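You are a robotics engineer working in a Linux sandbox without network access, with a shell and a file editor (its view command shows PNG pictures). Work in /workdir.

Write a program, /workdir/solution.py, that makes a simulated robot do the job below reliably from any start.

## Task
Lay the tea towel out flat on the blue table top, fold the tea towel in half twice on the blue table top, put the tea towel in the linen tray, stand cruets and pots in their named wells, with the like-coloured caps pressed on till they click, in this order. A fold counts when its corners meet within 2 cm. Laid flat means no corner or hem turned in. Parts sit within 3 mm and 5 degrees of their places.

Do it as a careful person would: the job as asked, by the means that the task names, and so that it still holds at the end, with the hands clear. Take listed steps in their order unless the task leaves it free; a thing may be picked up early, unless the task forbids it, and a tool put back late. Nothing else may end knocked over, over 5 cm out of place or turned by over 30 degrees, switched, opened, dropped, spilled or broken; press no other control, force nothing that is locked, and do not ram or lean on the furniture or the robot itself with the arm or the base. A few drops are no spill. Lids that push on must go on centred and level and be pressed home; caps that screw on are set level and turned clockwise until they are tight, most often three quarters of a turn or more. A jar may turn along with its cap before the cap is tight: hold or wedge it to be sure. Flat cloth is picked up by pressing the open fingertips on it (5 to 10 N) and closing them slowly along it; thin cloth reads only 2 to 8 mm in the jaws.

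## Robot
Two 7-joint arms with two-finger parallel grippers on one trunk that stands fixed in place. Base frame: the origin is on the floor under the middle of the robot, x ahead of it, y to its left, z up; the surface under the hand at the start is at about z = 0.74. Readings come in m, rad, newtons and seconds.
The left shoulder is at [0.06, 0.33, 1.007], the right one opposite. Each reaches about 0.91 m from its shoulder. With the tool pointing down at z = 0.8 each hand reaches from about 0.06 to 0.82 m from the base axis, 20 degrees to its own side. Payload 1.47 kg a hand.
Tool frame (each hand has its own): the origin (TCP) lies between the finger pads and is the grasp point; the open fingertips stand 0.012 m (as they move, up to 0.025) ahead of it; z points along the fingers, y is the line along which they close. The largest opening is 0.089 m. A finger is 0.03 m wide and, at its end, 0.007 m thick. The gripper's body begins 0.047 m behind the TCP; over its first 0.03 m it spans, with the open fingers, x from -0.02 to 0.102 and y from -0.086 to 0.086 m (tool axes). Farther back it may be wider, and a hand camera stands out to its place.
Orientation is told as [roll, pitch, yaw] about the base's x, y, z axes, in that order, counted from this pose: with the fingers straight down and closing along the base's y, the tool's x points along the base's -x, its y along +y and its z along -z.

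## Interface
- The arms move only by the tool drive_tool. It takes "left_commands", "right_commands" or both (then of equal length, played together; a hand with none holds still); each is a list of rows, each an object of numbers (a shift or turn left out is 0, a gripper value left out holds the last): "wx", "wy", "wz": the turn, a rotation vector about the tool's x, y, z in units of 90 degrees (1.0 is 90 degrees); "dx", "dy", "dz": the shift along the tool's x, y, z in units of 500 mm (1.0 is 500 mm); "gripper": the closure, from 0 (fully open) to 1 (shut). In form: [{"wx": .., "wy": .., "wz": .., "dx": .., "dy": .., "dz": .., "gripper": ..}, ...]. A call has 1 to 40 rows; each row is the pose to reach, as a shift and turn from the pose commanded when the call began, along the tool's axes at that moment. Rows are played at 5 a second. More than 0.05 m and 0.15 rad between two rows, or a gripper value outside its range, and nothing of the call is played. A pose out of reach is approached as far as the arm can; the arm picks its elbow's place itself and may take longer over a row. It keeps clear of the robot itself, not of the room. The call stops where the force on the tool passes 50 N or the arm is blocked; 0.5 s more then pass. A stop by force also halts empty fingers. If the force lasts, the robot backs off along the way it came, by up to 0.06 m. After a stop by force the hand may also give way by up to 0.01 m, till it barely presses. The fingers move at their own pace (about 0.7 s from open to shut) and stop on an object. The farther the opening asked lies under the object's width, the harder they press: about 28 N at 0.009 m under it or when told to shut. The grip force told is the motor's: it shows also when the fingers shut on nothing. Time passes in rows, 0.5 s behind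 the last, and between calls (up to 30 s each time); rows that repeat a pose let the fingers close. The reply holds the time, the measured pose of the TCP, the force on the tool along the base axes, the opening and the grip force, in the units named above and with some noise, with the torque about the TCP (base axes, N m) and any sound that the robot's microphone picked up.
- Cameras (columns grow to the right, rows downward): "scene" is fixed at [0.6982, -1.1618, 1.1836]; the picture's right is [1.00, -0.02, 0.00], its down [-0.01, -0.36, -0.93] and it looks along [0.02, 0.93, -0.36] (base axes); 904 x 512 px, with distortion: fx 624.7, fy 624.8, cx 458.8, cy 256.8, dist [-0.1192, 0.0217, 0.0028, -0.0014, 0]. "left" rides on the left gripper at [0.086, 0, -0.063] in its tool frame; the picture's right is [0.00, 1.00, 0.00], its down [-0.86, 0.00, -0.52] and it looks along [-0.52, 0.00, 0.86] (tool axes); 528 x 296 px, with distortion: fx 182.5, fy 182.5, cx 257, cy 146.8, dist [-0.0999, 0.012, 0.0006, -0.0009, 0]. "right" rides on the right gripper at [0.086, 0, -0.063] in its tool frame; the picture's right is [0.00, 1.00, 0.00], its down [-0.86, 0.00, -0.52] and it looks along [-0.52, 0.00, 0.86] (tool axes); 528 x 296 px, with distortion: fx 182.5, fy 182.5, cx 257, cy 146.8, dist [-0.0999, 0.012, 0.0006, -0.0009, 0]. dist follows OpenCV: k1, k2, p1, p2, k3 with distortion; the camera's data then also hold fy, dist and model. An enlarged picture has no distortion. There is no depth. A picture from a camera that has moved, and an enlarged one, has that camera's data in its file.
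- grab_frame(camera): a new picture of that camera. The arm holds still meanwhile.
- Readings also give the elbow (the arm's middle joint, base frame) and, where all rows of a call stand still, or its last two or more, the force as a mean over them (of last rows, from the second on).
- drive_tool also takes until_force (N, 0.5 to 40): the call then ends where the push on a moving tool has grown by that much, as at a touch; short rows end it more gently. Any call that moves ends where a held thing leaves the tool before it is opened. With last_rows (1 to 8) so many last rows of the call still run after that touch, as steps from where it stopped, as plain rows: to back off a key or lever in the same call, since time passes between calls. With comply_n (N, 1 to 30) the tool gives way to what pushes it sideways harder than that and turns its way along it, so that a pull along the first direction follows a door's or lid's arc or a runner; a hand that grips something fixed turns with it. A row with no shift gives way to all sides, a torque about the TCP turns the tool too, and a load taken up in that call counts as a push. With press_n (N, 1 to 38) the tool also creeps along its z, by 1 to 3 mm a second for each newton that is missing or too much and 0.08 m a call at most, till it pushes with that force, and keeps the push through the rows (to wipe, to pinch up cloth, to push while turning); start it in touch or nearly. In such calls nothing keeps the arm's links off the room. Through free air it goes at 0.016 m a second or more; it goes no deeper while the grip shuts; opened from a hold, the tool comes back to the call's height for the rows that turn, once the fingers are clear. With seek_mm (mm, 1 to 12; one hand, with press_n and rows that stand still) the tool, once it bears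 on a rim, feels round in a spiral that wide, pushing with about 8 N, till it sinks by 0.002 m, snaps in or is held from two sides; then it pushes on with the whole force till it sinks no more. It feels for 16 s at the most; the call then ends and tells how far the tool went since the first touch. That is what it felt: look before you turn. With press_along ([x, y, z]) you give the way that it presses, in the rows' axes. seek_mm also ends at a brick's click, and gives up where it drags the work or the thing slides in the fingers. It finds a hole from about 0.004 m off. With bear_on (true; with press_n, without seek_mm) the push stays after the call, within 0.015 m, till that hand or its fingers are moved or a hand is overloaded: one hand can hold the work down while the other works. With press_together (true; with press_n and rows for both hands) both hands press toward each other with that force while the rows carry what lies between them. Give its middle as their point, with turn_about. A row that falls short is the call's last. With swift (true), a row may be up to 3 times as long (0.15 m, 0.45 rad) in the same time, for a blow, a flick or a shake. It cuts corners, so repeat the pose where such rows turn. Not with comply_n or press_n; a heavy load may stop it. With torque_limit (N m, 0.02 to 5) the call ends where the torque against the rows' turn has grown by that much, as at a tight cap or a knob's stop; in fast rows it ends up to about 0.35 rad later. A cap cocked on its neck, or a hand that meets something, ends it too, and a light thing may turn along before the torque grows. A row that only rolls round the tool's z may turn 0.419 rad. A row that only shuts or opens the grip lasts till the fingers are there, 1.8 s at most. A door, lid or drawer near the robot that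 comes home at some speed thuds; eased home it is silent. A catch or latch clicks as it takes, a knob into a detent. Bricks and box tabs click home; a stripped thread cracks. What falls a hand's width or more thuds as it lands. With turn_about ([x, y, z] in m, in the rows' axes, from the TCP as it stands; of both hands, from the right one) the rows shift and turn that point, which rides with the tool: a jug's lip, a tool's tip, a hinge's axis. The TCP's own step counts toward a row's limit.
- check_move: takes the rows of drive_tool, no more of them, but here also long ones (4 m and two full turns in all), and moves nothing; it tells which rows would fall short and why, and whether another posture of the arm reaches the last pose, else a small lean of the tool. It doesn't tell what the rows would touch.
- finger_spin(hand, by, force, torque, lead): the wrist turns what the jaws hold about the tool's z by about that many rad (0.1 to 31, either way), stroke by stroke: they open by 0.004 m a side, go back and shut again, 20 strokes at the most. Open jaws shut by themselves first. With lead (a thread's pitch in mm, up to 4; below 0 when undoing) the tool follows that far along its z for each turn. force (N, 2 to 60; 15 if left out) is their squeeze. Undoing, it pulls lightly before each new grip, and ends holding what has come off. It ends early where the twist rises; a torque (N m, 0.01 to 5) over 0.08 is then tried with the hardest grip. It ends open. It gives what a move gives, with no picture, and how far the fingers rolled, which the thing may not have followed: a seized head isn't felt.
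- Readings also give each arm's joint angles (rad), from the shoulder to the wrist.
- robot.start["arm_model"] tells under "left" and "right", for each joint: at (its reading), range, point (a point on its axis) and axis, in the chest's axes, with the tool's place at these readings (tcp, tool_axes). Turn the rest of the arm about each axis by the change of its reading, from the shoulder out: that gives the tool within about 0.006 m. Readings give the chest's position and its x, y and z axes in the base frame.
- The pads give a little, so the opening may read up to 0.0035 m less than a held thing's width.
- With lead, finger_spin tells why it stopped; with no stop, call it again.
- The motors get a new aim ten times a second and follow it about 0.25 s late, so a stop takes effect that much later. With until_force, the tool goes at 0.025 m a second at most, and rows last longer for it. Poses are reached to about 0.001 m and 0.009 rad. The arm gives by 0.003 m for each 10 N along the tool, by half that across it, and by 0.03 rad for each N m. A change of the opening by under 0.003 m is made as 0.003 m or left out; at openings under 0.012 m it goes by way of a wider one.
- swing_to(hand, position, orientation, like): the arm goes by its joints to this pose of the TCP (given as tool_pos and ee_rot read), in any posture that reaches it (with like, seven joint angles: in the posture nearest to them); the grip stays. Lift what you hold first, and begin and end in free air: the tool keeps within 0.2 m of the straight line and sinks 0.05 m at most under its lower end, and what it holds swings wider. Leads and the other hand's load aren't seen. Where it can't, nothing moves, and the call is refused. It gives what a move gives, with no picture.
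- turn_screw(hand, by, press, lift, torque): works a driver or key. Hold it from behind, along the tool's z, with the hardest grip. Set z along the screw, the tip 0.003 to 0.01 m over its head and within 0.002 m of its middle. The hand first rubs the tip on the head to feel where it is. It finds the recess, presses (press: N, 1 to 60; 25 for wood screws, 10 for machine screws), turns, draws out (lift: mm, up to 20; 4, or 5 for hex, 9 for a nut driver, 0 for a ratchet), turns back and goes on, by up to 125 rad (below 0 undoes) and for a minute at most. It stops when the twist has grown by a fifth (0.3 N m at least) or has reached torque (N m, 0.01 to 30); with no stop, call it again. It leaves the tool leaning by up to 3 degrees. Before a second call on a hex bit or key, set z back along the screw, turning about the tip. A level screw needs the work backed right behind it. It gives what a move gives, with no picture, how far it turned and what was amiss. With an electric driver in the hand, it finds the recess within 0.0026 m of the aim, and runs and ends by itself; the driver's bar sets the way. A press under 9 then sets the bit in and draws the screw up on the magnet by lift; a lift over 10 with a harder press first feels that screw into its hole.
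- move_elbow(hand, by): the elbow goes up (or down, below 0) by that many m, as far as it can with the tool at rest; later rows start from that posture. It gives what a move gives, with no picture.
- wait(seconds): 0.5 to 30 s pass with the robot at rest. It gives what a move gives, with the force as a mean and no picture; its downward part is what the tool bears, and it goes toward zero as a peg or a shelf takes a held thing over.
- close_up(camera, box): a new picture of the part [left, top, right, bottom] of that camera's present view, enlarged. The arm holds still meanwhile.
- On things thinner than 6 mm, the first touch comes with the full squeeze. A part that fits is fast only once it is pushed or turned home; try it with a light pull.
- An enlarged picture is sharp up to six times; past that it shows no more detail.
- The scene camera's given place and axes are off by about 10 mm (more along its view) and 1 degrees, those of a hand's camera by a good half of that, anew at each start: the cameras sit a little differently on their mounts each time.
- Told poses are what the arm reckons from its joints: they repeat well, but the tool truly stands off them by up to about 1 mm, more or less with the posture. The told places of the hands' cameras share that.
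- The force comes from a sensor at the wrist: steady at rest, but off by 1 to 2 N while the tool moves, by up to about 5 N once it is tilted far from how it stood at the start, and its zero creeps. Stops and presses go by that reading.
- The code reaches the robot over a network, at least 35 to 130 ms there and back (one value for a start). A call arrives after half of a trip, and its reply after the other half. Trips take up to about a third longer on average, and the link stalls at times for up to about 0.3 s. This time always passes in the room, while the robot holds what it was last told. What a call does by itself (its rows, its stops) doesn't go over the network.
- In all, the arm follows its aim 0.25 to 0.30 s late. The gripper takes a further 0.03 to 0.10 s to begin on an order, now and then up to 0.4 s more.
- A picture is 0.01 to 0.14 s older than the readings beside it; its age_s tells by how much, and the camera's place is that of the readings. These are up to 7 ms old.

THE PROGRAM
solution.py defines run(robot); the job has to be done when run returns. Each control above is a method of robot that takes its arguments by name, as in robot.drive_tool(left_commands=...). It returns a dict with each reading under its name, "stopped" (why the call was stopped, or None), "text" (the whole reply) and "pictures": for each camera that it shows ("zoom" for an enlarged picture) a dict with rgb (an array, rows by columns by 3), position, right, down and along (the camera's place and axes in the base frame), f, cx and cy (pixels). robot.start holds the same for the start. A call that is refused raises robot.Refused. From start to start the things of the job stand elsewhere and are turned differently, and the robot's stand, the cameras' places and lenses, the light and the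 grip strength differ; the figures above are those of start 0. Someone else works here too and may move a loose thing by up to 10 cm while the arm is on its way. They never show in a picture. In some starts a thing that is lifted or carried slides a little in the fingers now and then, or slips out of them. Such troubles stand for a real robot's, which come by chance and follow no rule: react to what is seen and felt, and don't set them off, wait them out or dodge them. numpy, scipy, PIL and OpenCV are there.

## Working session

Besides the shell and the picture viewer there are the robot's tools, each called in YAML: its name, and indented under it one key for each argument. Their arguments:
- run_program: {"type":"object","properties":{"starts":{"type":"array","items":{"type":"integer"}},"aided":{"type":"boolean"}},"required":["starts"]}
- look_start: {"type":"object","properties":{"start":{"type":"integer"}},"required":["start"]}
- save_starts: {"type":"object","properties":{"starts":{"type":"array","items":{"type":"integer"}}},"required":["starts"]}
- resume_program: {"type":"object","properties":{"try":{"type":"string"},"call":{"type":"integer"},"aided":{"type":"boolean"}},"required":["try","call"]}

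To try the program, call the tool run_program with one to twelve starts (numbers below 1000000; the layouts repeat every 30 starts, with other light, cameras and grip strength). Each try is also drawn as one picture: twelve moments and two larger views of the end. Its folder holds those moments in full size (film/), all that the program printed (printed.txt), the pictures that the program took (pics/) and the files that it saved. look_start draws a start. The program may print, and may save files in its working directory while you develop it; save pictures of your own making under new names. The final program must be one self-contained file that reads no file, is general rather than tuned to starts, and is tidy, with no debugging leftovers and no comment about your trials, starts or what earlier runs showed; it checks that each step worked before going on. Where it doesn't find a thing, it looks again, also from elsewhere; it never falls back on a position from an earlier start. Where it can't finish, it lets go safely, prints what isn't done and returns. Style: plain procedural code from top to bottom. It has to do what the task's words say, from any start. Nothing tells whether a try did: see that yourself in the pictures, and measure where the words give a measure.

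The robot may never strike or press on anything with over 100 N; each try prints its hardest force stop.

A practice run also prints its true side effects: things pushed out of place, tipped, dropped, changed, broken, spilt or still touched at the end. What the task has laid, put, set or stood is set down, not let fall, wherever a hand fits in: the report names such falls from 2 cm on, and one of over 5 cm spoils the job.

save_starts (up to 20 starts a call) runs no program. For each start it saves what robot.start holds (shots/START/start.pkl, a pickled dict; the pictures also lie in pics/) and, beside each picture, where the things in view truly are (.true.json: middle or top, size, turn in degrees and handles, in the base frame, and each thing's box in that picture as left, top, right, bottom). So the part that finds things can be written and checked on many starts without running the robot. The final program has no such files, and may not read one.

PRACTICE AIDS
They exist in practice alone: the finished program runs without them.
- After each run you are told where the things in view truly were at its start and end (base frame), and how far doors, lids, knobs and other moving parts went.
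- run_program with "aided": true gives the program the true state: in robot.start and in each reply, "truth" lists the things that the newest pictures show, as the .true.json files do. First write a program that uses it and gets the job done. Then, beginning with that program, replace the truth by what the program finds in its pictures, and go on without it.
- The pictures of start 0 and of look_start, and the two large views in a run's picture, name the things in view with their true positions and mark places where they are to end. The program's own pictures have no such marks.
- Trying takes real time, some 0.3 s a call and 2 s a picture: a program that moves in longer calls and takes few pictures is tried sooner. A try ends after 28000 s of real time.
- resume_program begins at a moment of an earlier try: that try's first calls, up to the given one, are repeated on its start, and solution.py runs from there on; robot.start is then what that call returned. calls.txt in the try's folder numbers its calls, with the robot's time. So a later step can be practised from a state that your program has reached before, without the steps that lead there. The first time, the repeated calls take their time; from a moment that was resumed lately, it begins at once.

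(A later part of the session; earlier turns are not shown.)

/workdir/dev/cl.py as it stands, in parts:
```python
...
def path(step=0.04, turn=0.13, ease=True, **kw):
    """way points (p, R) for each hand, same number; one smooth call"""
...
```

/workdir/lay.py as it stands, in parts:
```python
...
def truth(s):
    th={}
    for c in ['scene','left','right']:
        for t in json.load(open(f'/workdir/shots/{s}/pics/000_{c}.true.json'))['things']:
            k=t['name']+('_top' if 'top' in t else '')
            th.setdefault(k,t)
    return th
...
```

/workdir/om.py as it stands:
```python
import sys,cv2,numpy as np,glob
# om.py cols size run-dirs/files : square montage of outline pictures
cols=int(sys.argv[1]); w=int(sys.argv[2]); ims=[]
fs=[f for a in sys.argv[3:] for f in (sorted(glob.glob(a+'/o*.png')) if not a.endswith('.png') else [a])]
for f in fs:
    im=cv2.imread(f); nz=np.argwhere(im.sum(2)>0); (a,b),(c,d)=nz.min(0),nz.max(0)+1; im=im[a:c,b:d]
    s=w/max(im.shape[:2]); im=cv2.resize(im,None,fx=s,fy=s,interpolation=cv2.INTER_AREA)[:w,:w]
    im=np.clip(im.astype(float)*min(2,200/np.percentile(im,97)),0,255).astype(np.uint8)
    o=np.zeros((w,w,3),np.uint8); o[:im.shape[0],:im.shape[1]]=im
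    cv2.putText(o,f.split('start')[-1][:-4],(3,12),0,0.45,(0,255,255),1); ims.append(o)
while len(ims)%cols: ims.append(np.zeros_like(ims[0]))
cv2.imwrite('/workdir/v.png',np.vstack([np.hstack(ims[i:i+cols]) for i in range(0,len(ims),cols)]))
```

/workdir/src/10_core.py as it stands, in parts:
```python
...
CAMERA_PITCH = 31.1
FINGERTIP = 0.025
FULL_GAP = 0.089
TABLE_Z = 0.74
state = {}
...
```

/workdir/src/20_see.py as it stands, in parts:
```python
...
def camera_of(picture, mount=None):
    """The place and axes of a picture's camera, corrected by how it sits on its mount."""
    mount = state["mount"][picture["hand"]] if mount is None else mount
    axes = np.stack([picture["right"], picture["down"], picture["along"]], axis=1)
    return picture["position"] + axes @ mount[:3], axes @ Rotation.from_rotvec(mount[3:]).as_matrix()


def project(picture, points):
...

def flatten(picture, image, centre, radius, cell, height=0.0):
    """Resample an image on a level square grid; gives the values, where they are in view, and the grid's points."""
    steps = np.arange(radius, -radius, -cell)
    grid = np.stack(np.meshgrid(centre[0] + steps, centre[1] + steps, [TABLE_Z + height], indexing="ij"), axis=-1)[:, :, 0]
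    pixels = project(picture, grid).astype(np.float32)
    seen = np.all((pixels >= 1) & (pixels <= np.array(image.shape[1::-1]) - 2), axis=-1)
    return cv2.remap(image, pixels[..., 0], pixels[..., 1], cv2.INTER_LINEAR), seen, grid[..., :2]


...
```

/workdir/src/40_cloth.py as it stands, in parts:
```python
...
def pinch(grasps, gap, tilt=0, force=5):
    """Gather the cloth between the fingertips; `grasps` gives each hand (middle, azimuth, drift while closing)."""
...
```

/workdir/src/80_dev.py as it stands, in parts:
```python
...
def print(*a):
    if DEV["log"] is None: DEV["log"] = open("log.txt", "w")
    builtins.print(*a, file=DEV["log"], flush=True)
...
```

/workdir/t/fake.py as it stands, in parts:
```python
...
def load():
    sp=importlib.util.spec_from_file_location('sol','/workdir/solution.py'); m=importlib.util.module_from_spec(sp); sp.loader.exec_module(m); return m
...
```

View /workdir/v.png

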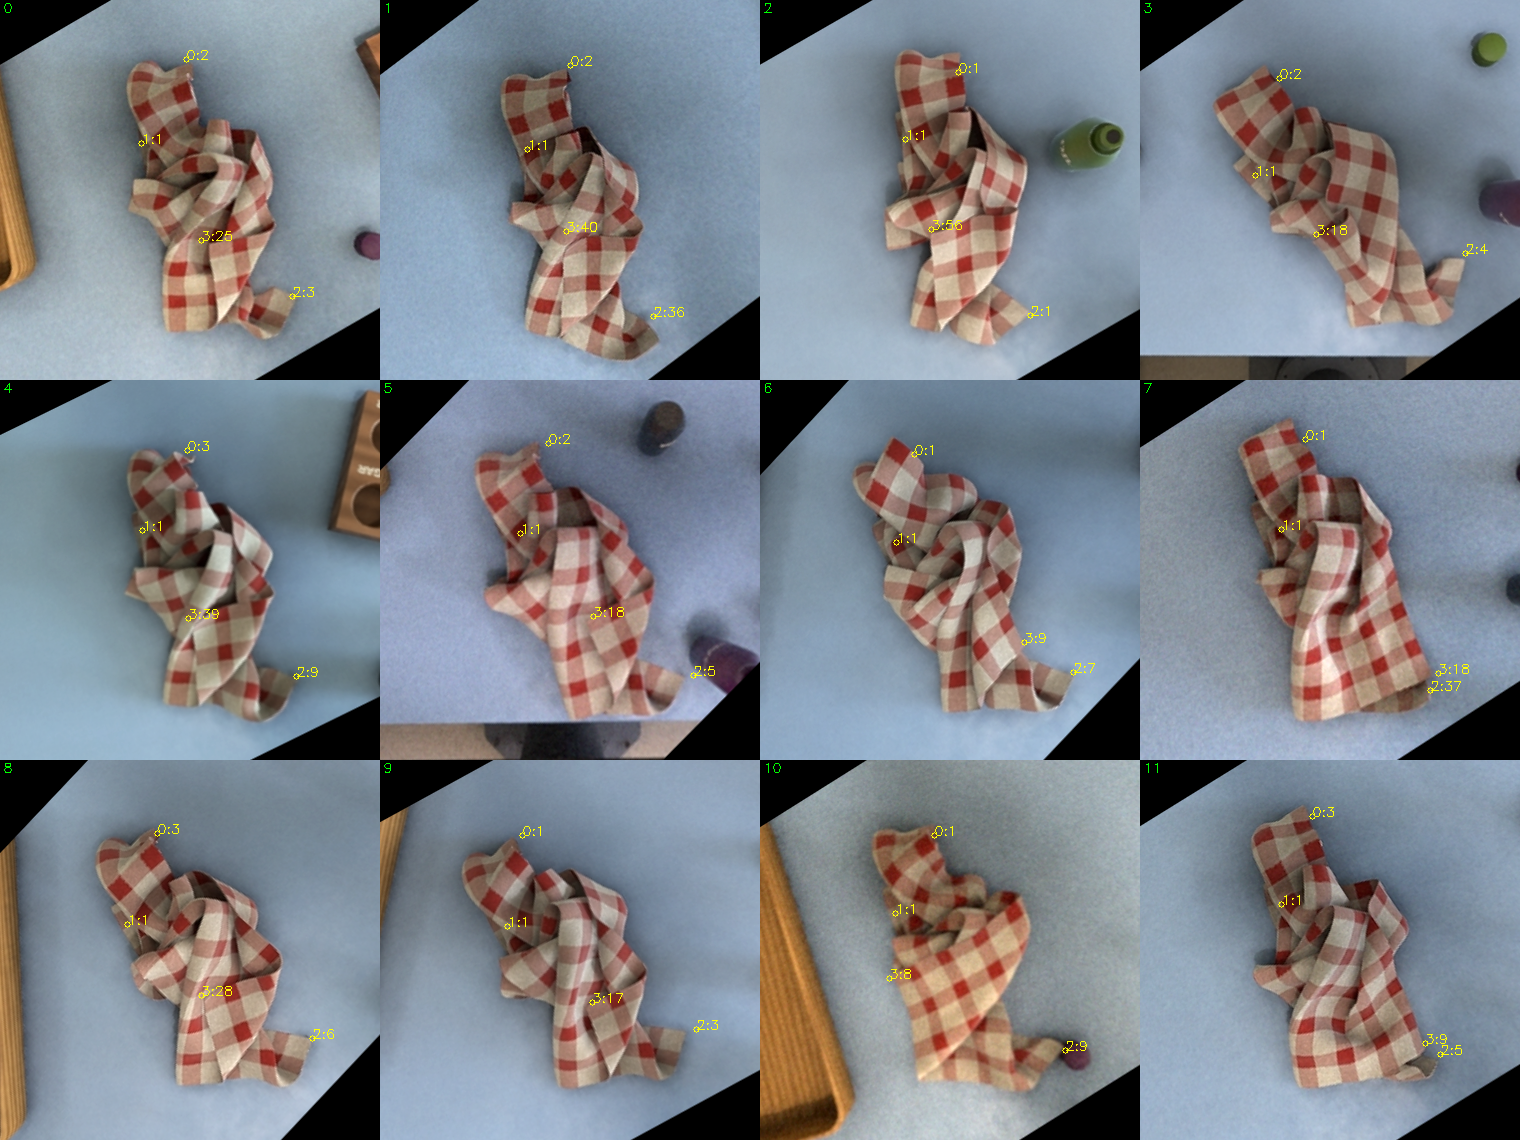

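```bash
cd /workdir && python3 - <<'E'
from lay import truth
for s in (0,1,2,11):
    T=truth(s); print(T['tea towel'] if isinstance(T,dict) else [x for x in T if x['name']=='tea towel'][0])
E
ls runs/013_start11/o*.png runs/013_start27/o*.png; python3 om.py 3 520 $(ls runs/013_start11/o*.png | tail -2) runs/017_start4/o100.png $(ls runs/013_start27/o*.png | tail -2) runs/017_start21/o049.png
```

```text
{'name': 'tea towel', 'centre': [0.587, -0.026, 0.761], 'corners': [[0.446, 0.006, 0.748], [0.467, -0.121, 0.747], [0.717, -0.022, 0.742], [0.718, 0.033, 0.746]], 'top_z': 0.813, 'own_corners': [[0.717, -0.022, 0.742], [0.633, 0.023, 0.741], [0.48, -0.128, 0.743], [0.536, -0.037, 0.765]], 'lies_open': 0.2, 'box': [315, 225, 461, 279]}
{'name': 'tea towel', 'centre': [0.617, 0.092, 0.762], 'corners': [[0.493, 0.136, 0.748], [0.49, 0.009, 0.776], [0.746, 0.096, 0.755], [0.738, 0.151, 0.754]], 'top_z': 0.802, 'own_corners': [[0.741, 0.092, 0.742], [0.657, 0.135, 0.741], [0.49, 0.009, 0.776], [0.575, 0.096, 0.78]], 'lies_open': 0.18, 'box': [416, 209, 542, 248]}
{'name': 'tea towel', 'centre': [0.581, -0.034, 0.762], 'corners': [[0.447, 0.006, 0.754], [0.455, -0.114, 0.741], [0.709, -0.04, 0.75], [0.716, 0.011, 0.745]], 'top_z': 0.8, 'own_corners': [[0.698, -0.042, 0.741], [0.631, 0.011, 0.741], [0.455, -0.114, 0.741], [0.541, -0.016, 0.796]], 'lies_open': 0.19, 'box': [294, 256, 419, 326]}
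{'name': 'tea towel', 'centre': [0.597, 0.001, 0.76], 'corners': [[0.467, 0.03, 0.747], [0.492, -0.109, 0.745], [0.738, 0.024, 0.754], [0.725, 0.061, 0.745]], 'top_z': 0.803, 'own_corners': [[0.73, 0.019, 0.743], [0.642, 0.05, 0.741], [0.492, -0.109, 0.745], [0.503, -0.094, 0.749]], 'lies_open': 0.2, 'box': [431, 256, 545, 296]}
runs/013_start11/o006.png
runs/013_start11/o045.png
runs/013_start11/o059.png
runs/013_start27/o006.png
runs/013_start27/o046.png
runs/013_start27/o059.png
```

View /workdir/v.png

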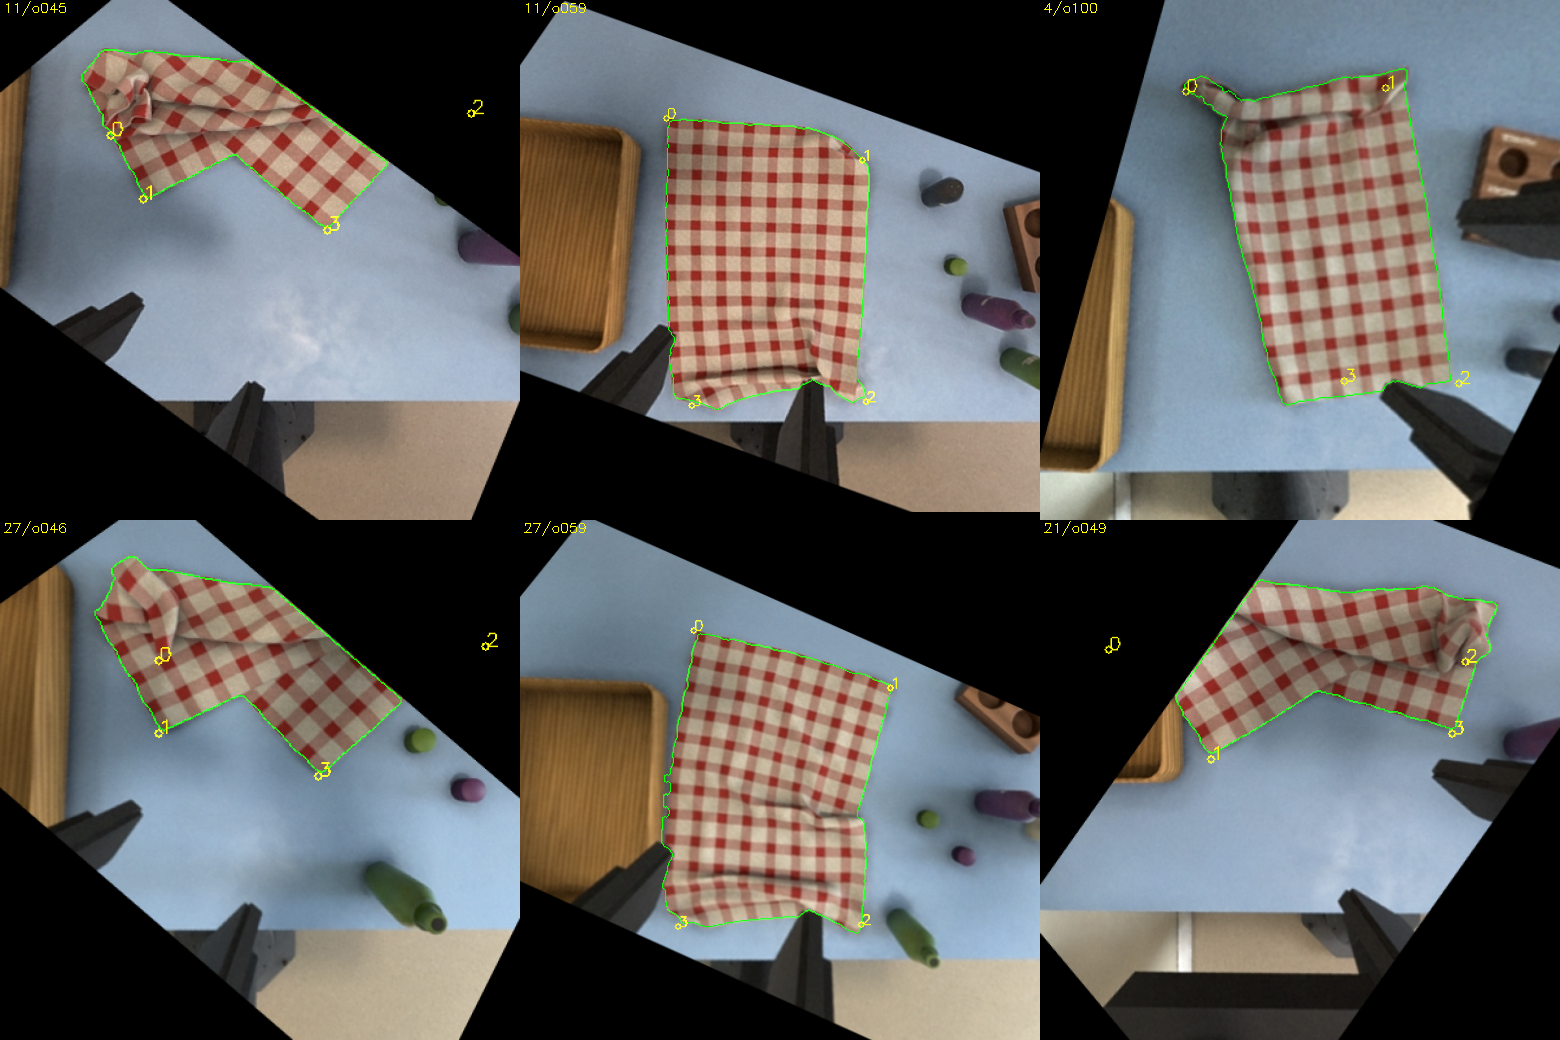

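```bash
cd /workdir
cat t/cal1.py; cat t/fake.py; cat lay.py; cat build.py
```

```text
import pickle,sys,numpy as np,cv2,time,itertools
sys.path.insert(0,'/workdir')
from lay import truth
from scipy.spatial.transform import Rotation as Rot
from scipy.optimize import least_squares
def cam(p,m=None):
    A=np.stack([p['right'],p['down'],p['along']],1); o=np.array(p['position'],float)
    if m is not None: o=o+A@m[:3]; A=A@Rot.from_rotvec(m[3:]).as_matrix()
    return o,A
def proj(p,P,m=None):
    o,A=cam(p,m); c=(P-o)@A; z=np.maximum(c[...,2],1e-3); x,y=c[...,0]/z,c[...,1]/z
    if 'dist' in p:
        k1,k2,p1,p2,_=p['dist']; r2=np.minimum(x*x+y*y,5); k=1+k1*r2+k2*r2*r2
        x,y=x*k+2*p1*x*y+p2*(r2+2*x*x),y*k+p1*(r2+2*y*y)+2*p2*x*y
    return np.stack([p['f']*x+p['cx'],p.get('fy',p['f'])*y+p['cy']],-1)
def feats(p,z=0.755,res=0.0012):
    o,A=cam(p)
    X,Y=np.meshgrid(np.arange(1.0,0.2,-res),np.arange(o[1]+0.5,o[1]-0.5,-res),indexing='ij')
    P=np.stack([X,Y,np.full_like(X,z)],-1); u=proj(p,P).astype(np.float32)
    g=cv2.remap(cv2.cvtColor(p['rgb'],cv2.COLOR_RGB2GRAY),u[...,0],u[...,1],cv2.INTER_CUBIC)
    ok=(u[...,0]>4)&(u[...,0]<523)&(u[...,1]>4)&(u[...,1]<200)&((P-o)@A[:,2]>0.1)
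    s=cv2.SIFT_create(contrastThreshold=0.015)
    k=s.detect(g,ok.astype(np.uint8))
    k=list({(round(q.pt[0],1),round(q.pt[1],1)):q for q in k if q.size<14}.values())
    for q in k:q.angle=0
    k,d=s.compute(g,k)
    pt=np.array([q.pt for q in k])-0.25
    W=np.stack([1.0-pt[:,1]*res,o[1]+0.5-pt[:,0]*res,np.full(len(pt),z)],1)
    return W,d
def calib(ps):
    F=[feats(p) for p in ps]; M=[]
    for i,j in itertools.combinations(range(len(ps)),2):
        (Wi,di),(Wj,dj)=F[i],F[j]
        D=np.sqrt(np.maximum((di*di).sum(1)[:,None]+(dj*dj).sum(1)-2*di@dj.T,0))+1e3*(np.linalg.norm(Wi[:,None]-Wj,axis=2)>0.035)
        b=D.argmin(1); s=np.sort(D,1)
        g=(D.argmin(0)[b]==np.arange(len(b)))&(s[:,0]<0.75*s[:,1])&(s[:,0]<230)
        (oi,Ai),(oj,Aj)=cam(ps[i]),cam(ps[j])
        a=(Wi[g]-oi)@Ai;c=(Wj[b[g]]-oj)@Aj
        M.append((i,j,a/np.linalg.norm(a,axis=1)[:,None],c/np.linalg.norm(c,axis=1)[:,None]))
    def res(m):
        r=[]
        for i,j,a,c in M:
            (oi,Ai),(oj,Aj)=cam(ps[i],m),cam(ps[j],m)
            n=np.cross(a@Ai.T,c@Aj.T); r.append(n@(oj-oi)/np.linalg.norm(n,axis=1)/0.0005)
        return np.concatenate(r+[m[:3]/0.004,m[3:]/0.008])
    m=np.zeros(6)
    for fs in (6,2,1): o=least_squares(res,m,loss='cauchy',f_scale=fs,x_scale=0.01); m=o.x
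    r=res(m); cov=np.linalg.inv(o.jac.T@o.jac)
    return m,[len(x[2]) for x in M],np.median(abs(r))*0.5,np.sqrt(np.diag(cov))
if __name__=='__main__':
  np.set_printoptions(precision=1,suppress=True,linewidth=200)
  for s in (0,3,4,5,7,8,10,12,17,24,26,29):
    sh=pickle.load(open(f'runs/009_start{s}/shots.pkl','rb'))
    for h in ('right',):
        t=time.time(); ps=[p for p in sh if p['hand']==h and p['tag'][:3]=='cal']
        m,n,e,sd=calib(ps)
        print(s,h,m*1000,n,'%.2f'%e,sd*1000,'%.1fs'%(time.time()-t))
        th=truth(s); out=[]
        for name in('green cruet cap','purple cruet cap'):
            p=[p for p in sh if p['tag']==name][0]; c=np.array(th[name]['centre'])
            im=p['rgb'].astype(float)+5; a=np.log(im[...,0]/im[...,1]);b=np.log(im[...,2]/im[...,1])
            a-=np.median(a);b-=np.median(b)
            mk=(b<-0.55)&(a<0.35) if name[0]=='g' else (a>0.45)&(b>0.0)
            n_,L,st,ce=cv2.connectedComponentsWithStats(mk.astype(np.uint8))
            k=1+np.argmin([np.linalg.norm(ce[i]-[264,148])+1e3*(st[i,4]<1500) for i in range(1,n_)])
            d=np.linalg.norm(c-p['position'])/p['f']*1000
            out+=[(proj(p,c)-ce[k])*d,(proj(p,c,m)-ce[k])*d]
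        print('     raw',out[0],out[2],'cal',out[1],out[3])
# kinematic stand-in for the robot: checks row limits and catches coding slips
import pickle,sys,numpy as np,importlib.util,json
from scipy.spatial.transform import Rotation as Rot
sys.path.insert(0,'/workdir')
D=np.diag([-1.,1,-1])
class Fake:
    class Refused(Exception): pass
    def __init__(s,n):
        from lay import truth
        s.start=pickle.load(open(f'/workdir/shots/{n}/start.pkl','rb')); s.start['truth']=list(truth(n).values()); s.r=dict(s.start); s.r.pop('truth')
    def P(s,h): return np.array(s.r[h+'_tool_pos']),Rot.from_euler('xyz',s.r[h+'_ee_rot']).as_matrix()@D
    def put(s,h,p,R): s.r[h+'_tool_pos']=list(p); s.r[h+'_ee_rot']=list(Rot.from_matrix(R@D).as_euler('xyz'))
    def swing_to(s,hand,position,orientation,like): s.r[hand+'_tool_pos']=position; s.r[hand+'_ee_rot']=orientation; return dict(s.r)
    def wait(s,seconds): return dict(s.r)
    def drive_tool(s,**k):
        for h in('left','right'):
            if h+'_commands' not in k: continue
            p0,R0=s.P(h); p,R=p0,R0; rows=k[h+'_commands']; assert 1<=len(rows)<=40; json.dumps(k)
            for w in rows:
                q=p0+R0@[w.get(a,0)*.5 for a in('dx','dy','dz')]; Q=R0@Rot.from_rotvec([w.get(a,0)*np.pi/2 for a in('wx','wy','wz')]).as_matrix()
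                assert np.linalg.norm(q-p)<=.05 and Rot.from_matrix(R.T@Q).magnitude()<=.15,(np.linalg.norm(q-p),Rot.from_matrix(R.T@Q).magnitude())
                p,R=q,Q
                if 'gripper' in w: s.r[h+'_finger_gap']=max(.002,.089*(1-w['gripper']))
                if s.mod.np.linalg.norm(s.mod.wrist_offset(h,(p,R)))>.635 and not getattr(s,'far',0): s.far=1; print('FAR',h,p)
            s.put(h,p,R)
        s.r['t']+=.5+.2*len(rows)
        return dict(s.r)
    def grab_frame(s,camera): return dict(pictures={camera:s.start['pictures'][camera]})
    def close_up(s,camera,box): return dict(pictures={'zoom':s.start['pictures'][camera]})
def load():
    sp=importlib.util.spec_from_file_location('sol','/workdir/solution.py'); m=importlib.util.module_from_spec(sp); sp.loader.exec_module(m); return m
if __name__=='__main__':
  import os; os.chdir('/tmp')
  for n in map(int,sys.argv[1:]):
    m=load(); f=Fake(n); f.mod=m
    def outl(pic,c,r):
        R=m.rectangle(m.bay(.24,0),(.48,.32),m.state['bay'][1]) if r>.3 else m.rectangle(np.array(c),(.1,.1),45)
        return np.concatenate([np.linspace(a,b,100) for a,b in zip(R,np.roll(R,-1,0))])
    m.towel_outline=outl
    m.lowest_point=lambda P,p: m.tip_of('left' if p[1]>0 else 'right')+[0.05,0.02,-0.3 if f.r['t']<25 else -0.54] # hang
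    m.true_corners=lambda: m.rectangle(m.bay(.24,0),(.48,.32),m.state['bay'][1]); m.DEV['truth']=f.start['truth']; m.peek=lambda *a:0
    m.run(f); print(n,open('log.txt').read().splitlines()[0],'t',f.r['t'],[l for l in open('log.txt') if 'TROUBLE' in l])
import json,pickle,numpy as np,cv2
def truth(s):
    th={}
    for c in ['scene','left','right']:
        for t in json.load(open(f'/workdir/shots/{s}/pics/000_{c}.true.json'))['things']:
            k=t['name']+('_top' if 'top' in t else '')
            th.setdefault(k,t)
    return th
if __name__=='__main__':
  ims=[]
  for s in range(30):
    th=truth(s)
    S=280
    im=np.full((270,380,3),255,np.uint8)
    P=lambda x,y:(int(190-y*S),int(270-(x-0.2)*S))
    def rect(c,sz,yaw,col):
        a=np.radians(yaw);u=np.array([np.cos(a),np.sin(a)]);v=np.array([-u[1],u[0]])
        pts=[np.array(c[:2])+u*i*sz[0]/2+v*j*sz[1]/2 for i,j in[(1,1),(1,-1),(-1,-1),(-1,1)]]
        cv2.polylines(im,[np.array([P(*p) for p in pts])],True,col,1)
    for k,t in th.items():
        if k.endswith('_top'): rect(t['top'],t['size'],t['yaw'],(200,100,0))
        elif k=='tea towel':
            cv2.polylines(im,[np.array([P(*p[:2]) for p in t['corners']])],True,(0,0,255),1)
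            for i,p in enumerate(t['own_corners']): cv2.putText(im,str(i),P(*p[:2]),0,0.4,(0,0,0),1)
        elif 'stand' in k: rect(t['centre'],t['size'],t['yaw'],(0,60,120))
        elif 'cruet' in k or 'pot' in k: cv2.circle(im,P(*t['centre'][:2]),int(t['size'][0]/2*S),(0,120,0),-1 if 'cap' not in k else 1)
    for y in(.33,-.33): cv2.circle(im,P(0.06,y),int(0.8*S),(200,200,200),1)
    cv2.putText(im,str(s),(3,15),0,0.6,(0,0,0),2)
    ims.append(im)
  cv2.imwrite('lay.png',np.vstack([np.hstack(ims[i*5:i*5+5]) for i in range(6)]))
import sys,re
# usage: build.py [final] parts...
a=sys.argv[1:]; final=a[0]=='final'
if final: a=a[1:]
import glob
t=''.join(open(glob.glob(f'/workdir/src/{p}*.py')[0]).read() for p in a)
if final: t=''.join(l for l in t.splitlines(True) if not l.rstrip().endswith('#dev'))
compile(t,'solution.py','exec'); open('/workdir/solution.py','w').write(t); print(len(t.splitlines()),'lines')
```

```bash
cd /workdir && python3 - <<'E'
import pickle,cv2,numpy as np
from lay import truth
T=truth(0)
for k,v in T.items():
    if 'cruet' in k or 'pot' in k or 'tray' in k or 'well' in k: print(v)
sh=pickle.load(open('runs/009_start0/shots.pkl','rb')); print([(p['tag'],p['hand'],p['rgb'].shape[:2]) for p in sh])
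sh=pickle.load(open('runs/011_start3/shots.pkl','rb')); print([(p['tag'],p['hand'],p['rgb'].shape[:2]) for p in sh])
ims=[p['rgb'][...,::-1] for p in sh[:8]]
a=np.vstack([np.hstack(ims[0:3]),np.hstack(ims[3:6]),np.hstack(ims[6:8]+[cv2.resize(sh[8]['rgb'][...,::-1],(528,296))])])
cv2.imwrite('v.png',a)
E
```

```text
{'name': 'linen tray', 'top': [0.635, 0.284, 0.745], 'size': [0.31, 0.23], 'yaw': -169.0}
{'name': 'wooden cruet stand', 'centre': [0.7, -0.28, 0.752], 'size': [0.132, 0.14, 0.024], 'yaw': -64.0, 'tilt': 0, 'foot_top_z': [0.74, 0.764], 'box': [396, 283, 512, 346]}
{'name': 'oil cruet', 'centre': [0.447, -0.491, 0.791], 'size': [0.042, 0.042, 0.102], 'yaw': -36.0, 'tilt': 0, 'foot_top_z': [0.74, 0.842], 'box': [234, 318, 273, 401]}
{'name': 'vinegar cruet', 'centre': [0.532, -0.456, 0.791], 'size': [0.042, 0.042, 0.102], 'yaw': 26.0, 'tilt': 0, 'foot_top_z': [0.74, 0.842], 'box': [308, 307, 343, 386]}
{'name': 'salt pot', 'centre': [0.447, -0.415, 0.77], 'size': [0.036, 0.036, 0.06], 'yaw': 53.0, 'tilt': 0, 'foot_top_z': [0.74, 0.8], 'box': [258, 319, 286, 368]}
{'name': 'pepper pot', 'centre': [0.502, -0.56, 0.77], 'size': [0.036, 0.036, 0.06], 'yaw': 71.0, 'tilt': 0, 'foot_top_z': [0.74, 0.8], 'box': [266, 375, 302, 434]}
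{'name': 'green cruet cap', 'centre': [0.485, -0.32, 0.75], 'size': [0.027, 0.027, 0.02], 'yaw': 74.0, 'tilt': 0, 'foot_top_z': [0.74, 0.76], 'box': [302, 315, 315, 333]}
{'name': 'purple cruet cap', 'centre': [0.532, -0.201, 0.75], 'size': [0.027, 0.027, 0.02], 'yaw': -57.0, 'tilt': 0, 'foot_top_z': [0.74, 0.76], 'box': [345, 285, 361, 301]}
{'name': 'linen tray', 'centre': [0.635, 0.284, 0.765], 'size': [0.32, 0.24, 0.05], 'yaw': -169.0, 'tilt': 0, 'foot_top_z': [0.74, 0.79], 'box': [354, 180, 499, 232]}
[('cal0', 'left', (296, 528)), ('cal0', 'right', (296, 528)), ('cal1', 'left', (296, 528)), ('cal1', 'right', (296, 528)), ('cal2', 'left', (296, 528)), ('cal2', 'right', (296, 528)), ('cal3', 'left', (296, 528)), ('cal3', 'right', (296, 528)), ('oil cruet', 'right', (296, 528)), ('vinegar cruet', 'right', (296, 528)), ('salt pot', 'right', (296, 528)), ('pepper pot', 'right', (296, 528)), ('green cruet cap', 'right', (296, 528)), ('purple cruet cap', 'right', (296, 528)), ('wooden cruet stand', 'right', (296, 528)), ('open', 'right', (296, 528)), ('shut', 'right', (296, 528))]
[('cal0', 'left', (296, 528)), ('cal0', 'right', (296, 528)), ('cal1', 'left', (296, 528)), ('cal1', 'right', (296, 528)), ('cal2', 'left', (296, 528)), ('cal2', 'right', (296, 528)), ('cal3', 'left', (296, 528)), ('cal3', 'right', (296, 528)), ('stand', 'right', (296, 528)), ('heap', 'right', (296, 528)), ('heapwide', 'right', (296, 528)), ('corner', 'right', (296, 528))]
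```

View /workdir/v.png

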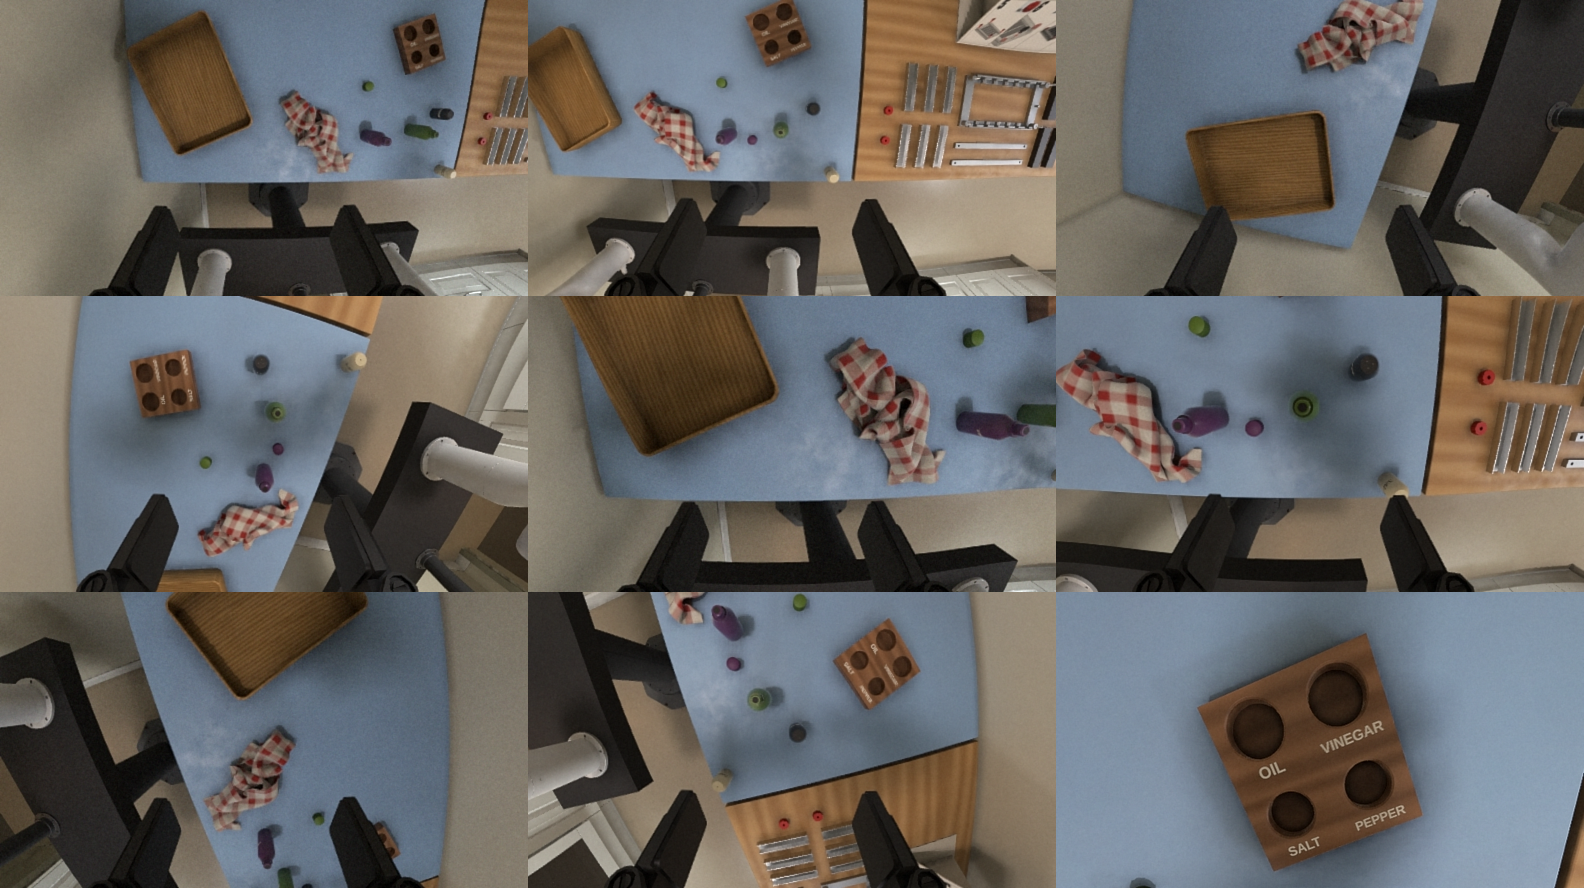

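```bash
cd /workdir && python3 - <<'E'
import pickle,cv2,numpy as np,glob
rows=[]
for s in (0,7,12):
    sh=pickle.load(open(f'runs/009_start{s}/shots.pkl','rb'))
    rows.append(np.hstack([p['rgb'][:,130:398,::-1] for p in sh[8:14]]))
sh=pickle.load(open(f'runs/009_start0/shots.pkl','rb'))
r=np.hstack([sh[15]['rgb'][...,::-1],sh[16]['rgb'][...,::-1],sh[14]['rgb'][...,::-1]]); r=np.pad(r,((0,0),(0,rows[0].shape[1]-r.shape[1]),(0,0)))
cv2.imwrite('v.png',np.vstack(rows+[r]))
for p in sh[8:15]: print(p['tag'],np.round(p['position'],3),round(p['f']),np.round(p['along'],2))
E
ls runs/002_start1/pics runs/004_start0/pics | tr '\n' ' ' | cut -c1-900
```

```text
oil cruet [ 0.527 -0.524  0.963] 513 [-0.48  0.2  -0.86]
vinegar cruet [ 0.616 -0.48   0.964] 518 [-0.5   0.13 -0.86]
salt pot [ 0.532 -0.434  0.963] 556 [-0.51  0.11 -0.86]
pepper pot [ 0.579 -0.598  0.964] 549 [-0.45  0.24 -0.86]
green cruet cap [ 0.572 -0.318  0.962] 584 [-0.52 -0.02 -0.85]
purple cruet cap [ 0.616 -0.178  0.965] 600 [-0.49 -0.14 -0.86]
wooden cruet stand [ 0.72  -0.277  0.978] 285 [-0.36 -0.03 -0.93]
runs/002_start1/pics: 000_left.json 000_left.png 000_right.json 000_right.png 000_scene.json 000_scene.png  runs/004_start0/pics: 000_left.json 000_left.png 000_right.json 000_right.png 000_scene.json 000_scene.png 002_left.json 002_left.png 003_zoom.json 003_zoom.png 004_zoom.json 004_zoom.png 007_zoom.json 007_zoom.png 015_scene.json 015_scene.png 017_scene.json 017_scene.png 
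```

View /workdir/v.png

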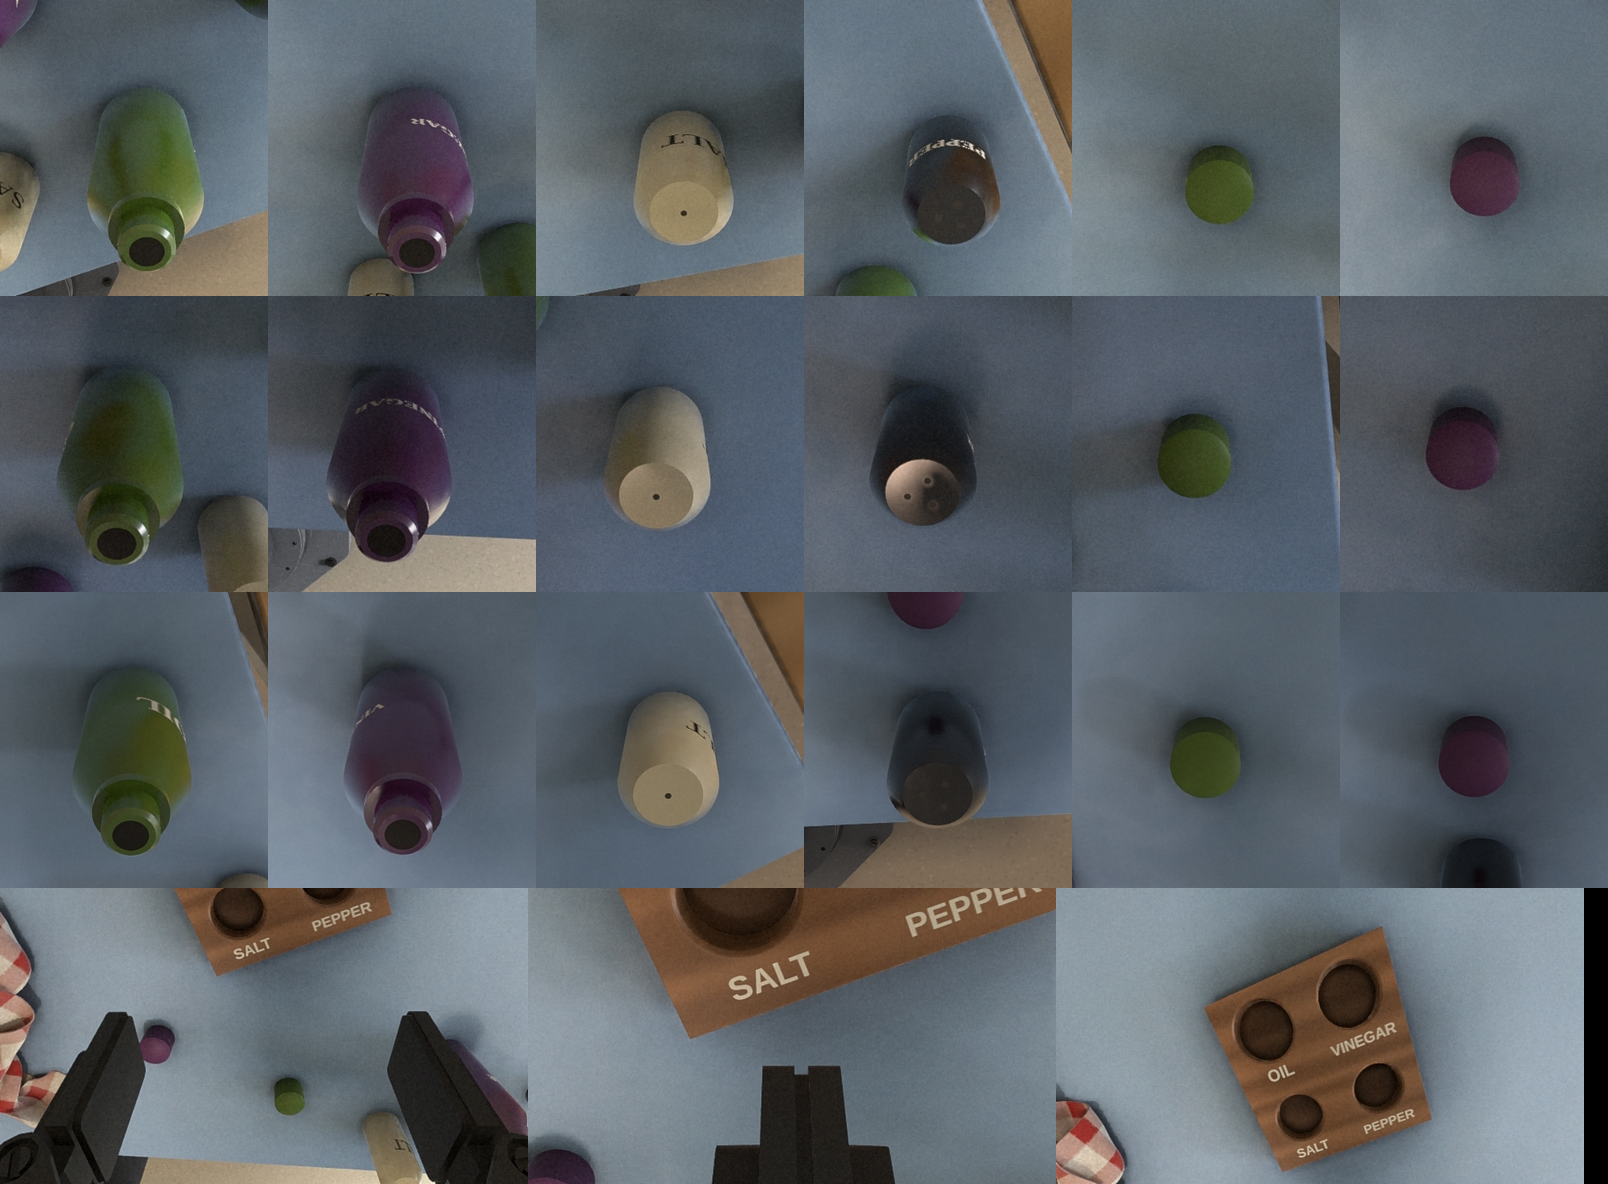

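```bash
cd /workdir && cat > src/30_cal.py <<'E'
# ---------------------------------------------------------------- calibrating the hand cameras

def landmarks(picture):
    """Points on the table that can be recognised in other views, and their descriptors."""
    cell, origin = 0.0012, camera_of(picture, np.zeros(6))[0]
    grey, seen, grid = flatten(picture, cv2.cvtColor(picture["rgb"], cv2.COLOR_RGB2GRAY), (0.65, origin[1]), 0.46, cell, 0.015)
    sift = cv2.SIFT_create(contrastThreshold=0.015)
    spots = {np.round(spot.pt, 1).tobytes(): spot for spot in sift.detect(grey, seen.astype(np.uint8)) if spot.size < 14}
    spots, descriptors = sift.compute(grey, [cv2.KeyPoint(*spot.pt, spot.size, 0, 0, spot.octave) for spot in spots.values()])
    places = grid[0, 0] - cell * (np.array([spot.pt[::-1] for spot in spots]) - 0.25)
    return np.column_stack([places, np.full(len(places), TABLE_Z + 0.015)]), descriptors


def find_mount(pictures):
    """How a camera sits on its hand: the shift and turn with which the rays of its views meet best."""
    views, pairs = [(picture, *landmarks(picture)) for picture in pictures], []
    for (one, places, marks), (two, other_places, other_marks) in itertools.combinations(views, 2):
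        unlike = cdist(marks, other_marks) + 1000 * (cdist(places, other_places) > 0.035)
        match, ranked = unlike.argmin(axis=1), np.sort(unlike, axis=1)
        sure = (unlike.argmin(axis=0)[match] == np.arange(len(match))) & (ranked[:, 0] < np.minimum(0.75 * ranked[:, 1], 230))
        rays = []
        for picture, points in ((one, places[sure]), (two, other_places[match[sure]])):
            origin, axes = camera_of(picture, np.zeros(6))
            rays.append((points - origin) @ axes)
        pairs.append((one, two, *rays))

    def misses(mount):
        gaps = []
        for one, two, rays, other_rays in pairs:
            (origin, axes), (other_origin, other_axes) = camera_of(one, mount), camera_of(two, mount)
            normals = np.cross(rays @ axes.T, other_rays @ other_axes.T)
            gaps.append(normals @ (other_origin - origin) / np.linalg.norm(normals, axis=1) / 0.0005)
        return np.concatenate(gaps + [mount[:3] / 0.004, mount[3:] / 0.008])

    mount = np.zeros(6)
    for scale in (6, 2, 1):
        mount = least_squares(misses, mount, loss="cauchy", f_scale=scale, x_scale=0.01).x
    return mount


E
python3 - <<'E'
import re
p='/workdir/src/10_core.py'; t=open(p).read()
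t=t.replace("from scipy.spatial.transform import Rotation\n","from scipy.spatial.distance import cdist\nfrom scipy.spatial.transform import Rotation\n")
open(p,'w').write(t)
p='/workdir/src/20_see.py'; t=open(p).read()
t=t.replace('''    pixels = project(picture, grid).astype(np.float32)
    seen = np.all((pixels >= 1) & (pixels <= np.array(image.shape[1::-1]) - 2), axis=-1)
    return cv2.remap(image, pixels[..., 0], pixels[..., 1], cv2.INTER_LINEAR), seen, grid[..., :2]
''','''    return (*sample(picture, image, grid), grid[..., :2])
''')
t=t.replace('''def flatten(''','''def sample(picture, image, points):
    """An image's values at a table of points, and which of them are in view and not behind the fingers."""
    pixels = project(picture, points).astype(np.float32)
    seen = np.all((pixels >= 1) & (pixels <= np.array(image.shape[1::-1]) - 2), axis=-1)
    seen &= (pixels[..., 1] < FINGER_ROW) | ("dist" not in picture)
    return cv2.remap(image, pixels[..., 0], pixels[..., 1], cv2.INTER_LINEAR), seen


def flatten(''')
open(p,'w').write(t)
p='/workdir/src/10_core.py'; t=open(p).read()
t=t.replace("FINGERTIP = 0.025\n","FINGER_ROW = 185\nFINGERTIP = 0.025\n"); open(p,'w').write(t)
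E
cat > t/ld.py <<'E'
# load the sources as a module without touching solution.py
import glob,types,pickle,sys,numpy as np
sys.path.insert(0,'/workdir')
from lay import truth
def load(*parts):
    m=types.ModuleType('m'); t=''.join(open(glob.glob(f'/workdir/src/{p}*.py')[0]).read() for p in parts)
    t=''.join(l if not l.rstrip().endswith('#dev') else '\n' for l in t.splitlines(True))
    open('/tmp/m_src.py','w').write(t); exec(compile(t,'/tmp/m_src.py','exec'),m.__dict__); m.state['mount']={h:np.zeros(6) for h in m.HANDS}; return m
SETS=[('009',s) for s in (0,3,4,5,7,8,10,12,17,24,26,29)]+[('011',s) for s in range(12)]
def shots(r,s): return pickle.load(open(f'/workdir/runs/{r}_start{s}/shots.pkl','rb'))
def mounts():
    return pickle.load(open('/workdir/t/mounts.pkl','rb'))
np.set_printoptions(precision=1,suppress=True,linewidth=200)
E
cat > t/cal2.py <<'E'
from ld import *
import time
m=load(10,20,30); out={}
for r,s in SETS:
    sh=shots(r,s); t=time.time()
    out[r,s]={h:m.find_mount([p for p in sh if p['hand']==h and p['tag'][:3]=='cal']) for h in m.HANDS}
    print(r,s,out[r,s]['left']*1000,out[r,s]['right']*1000,'%.1fs'%(time.time()-t))
pickle.dump(out,open('/workdir/t/mounts.pkl','wb'))
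E
cd t && python3 cal2.py | sort -k2n
```

```text
009 0 [-0.6  4.  -7.6 -8.4  2.5 -1.2] [-3.   0.  -9.5  7.  -1.4 -0.9] 2.4s
011 0 [ -0.3   0.1  -0.7 -12.8   1.7   2.1] [  1.   -0.8  -1.    9.6  -4.7 -26.3] 2.3s
011 1 [  3.7   4.1   2.3  -2.7   2.9 -28.7] [ 3.  -5.7 -0.1 10.3 11.1 -2.1] 1.9s
011 2 [-8.8  6.   0.2 -7.6  5.5  4.7] [-0.6  0.4  0.4 -4.7 -6.1 -2.8] 1.8s
009 3 [ 0.6 -6.6  9.2 -1.7  7.8  6.7] [ 3.6 -2.8  2.7 -1.   3.3 -1.1] 1.8s
011 3 [ 0.7 -6.3  0.9 -6.  10.9  0. ] [  6.   -4.1  -0.5  -5.2   5.6 -32.3] 1.9s
009 4 [ 0.3  6.8 -3.1  2.4 -2.7 25.8] [ -6.1  -1.8 -12.6   2.2   2.5   1. ] 1.9s
011 4 [  2.4   1.4   0.3  -8.8   7.6 -28.9] [ -6.2  -3.   -2.    3.9   9.9 -19.9] 1.9s
009 5 [-9.6 -0.5  2.5  3.5  3.3 -5.8] [  3.4  -0.6   2.2 -11.6   9.4   3. ] 1.8s
011 5 [-10.5   1.7  -0.3   3.2   8.2  -2.4] [ 4.6  2.2 -0.  -6.9  9.6 -7.2] 1.8s
011 6 [ 1.9 -5.4 -2.3 -4.4 -0.7  1.1] [0.8 4.9 1.2 9.1 2.4 1. ] 1.8s
009 7 [ -4.8   1.9  -6.7   2.3 -21.6  26.8] [  4.4   1.7   4.9 -12.    6.5   1.9] 1.9s
011 7 [-8.8  0.3 -2.9 -2.8 -5.6  9.1] [  4.3   1.6   1.3 -11.9   5.8  -9.5] 2.0s
009 8 [ 9.4 -6.  -3.3 -0.9  4.7  8.3] [-0.1 -3.2 -0.6 -2.6  1.6 -1.9] 1.9s
011 8 [ 9.8 -4.6  0.5  2.9  6.7  0.4] [-2.1 -6.3 -0.5 -9.3  3.6 17.5] 2.3s
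011 9 [ 1.6 -4.  -0.3 -8.3 -7.4  2.1] [  7.3  -5.5   0.4 -14.2   2.6   6.3] 2.3s
009 10 [-0.1  1.8 -4.9 16.4  0.7 -6.8] [ -8.3   8.6 -13.4  -2.3  31.3 -59.1] 1.8s
011 10 [  1.   -1.1  -0.7  12.7   1.  -18. ] [-3.   1.9  0.2 -3.5 -0.9 -1.2] 1.9s
011 11 [ 0.8 -2.9 17.3 -7.4 -1.1  2.6] [  8.6  -1.9  -1.2  -4.4  -1.  -43.8] 2.2s
009 12 [  4.3   3.7  -5.4  -8.8 -14.9   1.2] [ 2.1 -0.5 -1.7 -7.9 -1.4 -2.2] 2.0s
009 17 [  5.    3.  -17.5   5.2  -7.2   2.4] [-3.6  3.1 -0.  -3.9 -3.1  2. ] 1.7s
009 24 [  0.6  -6.7  -9.  -15.7  -6.3   0.4] [ -3.6   2.9   0.7 -16.1   4.8  -6.2] 1.9s
009 26 [ -2.4   3.9 -13.   -2.7   5.3   1. ] [-3.3 -0.7  1.3 -1.5  2.5 -2.6] 1.8s
009 29 [-3.6 -0.6  6.7 14.8  0.2 27.7] [  4.7   3.1   1.3  -7.3   1.3 -23.9] 1.8s
```

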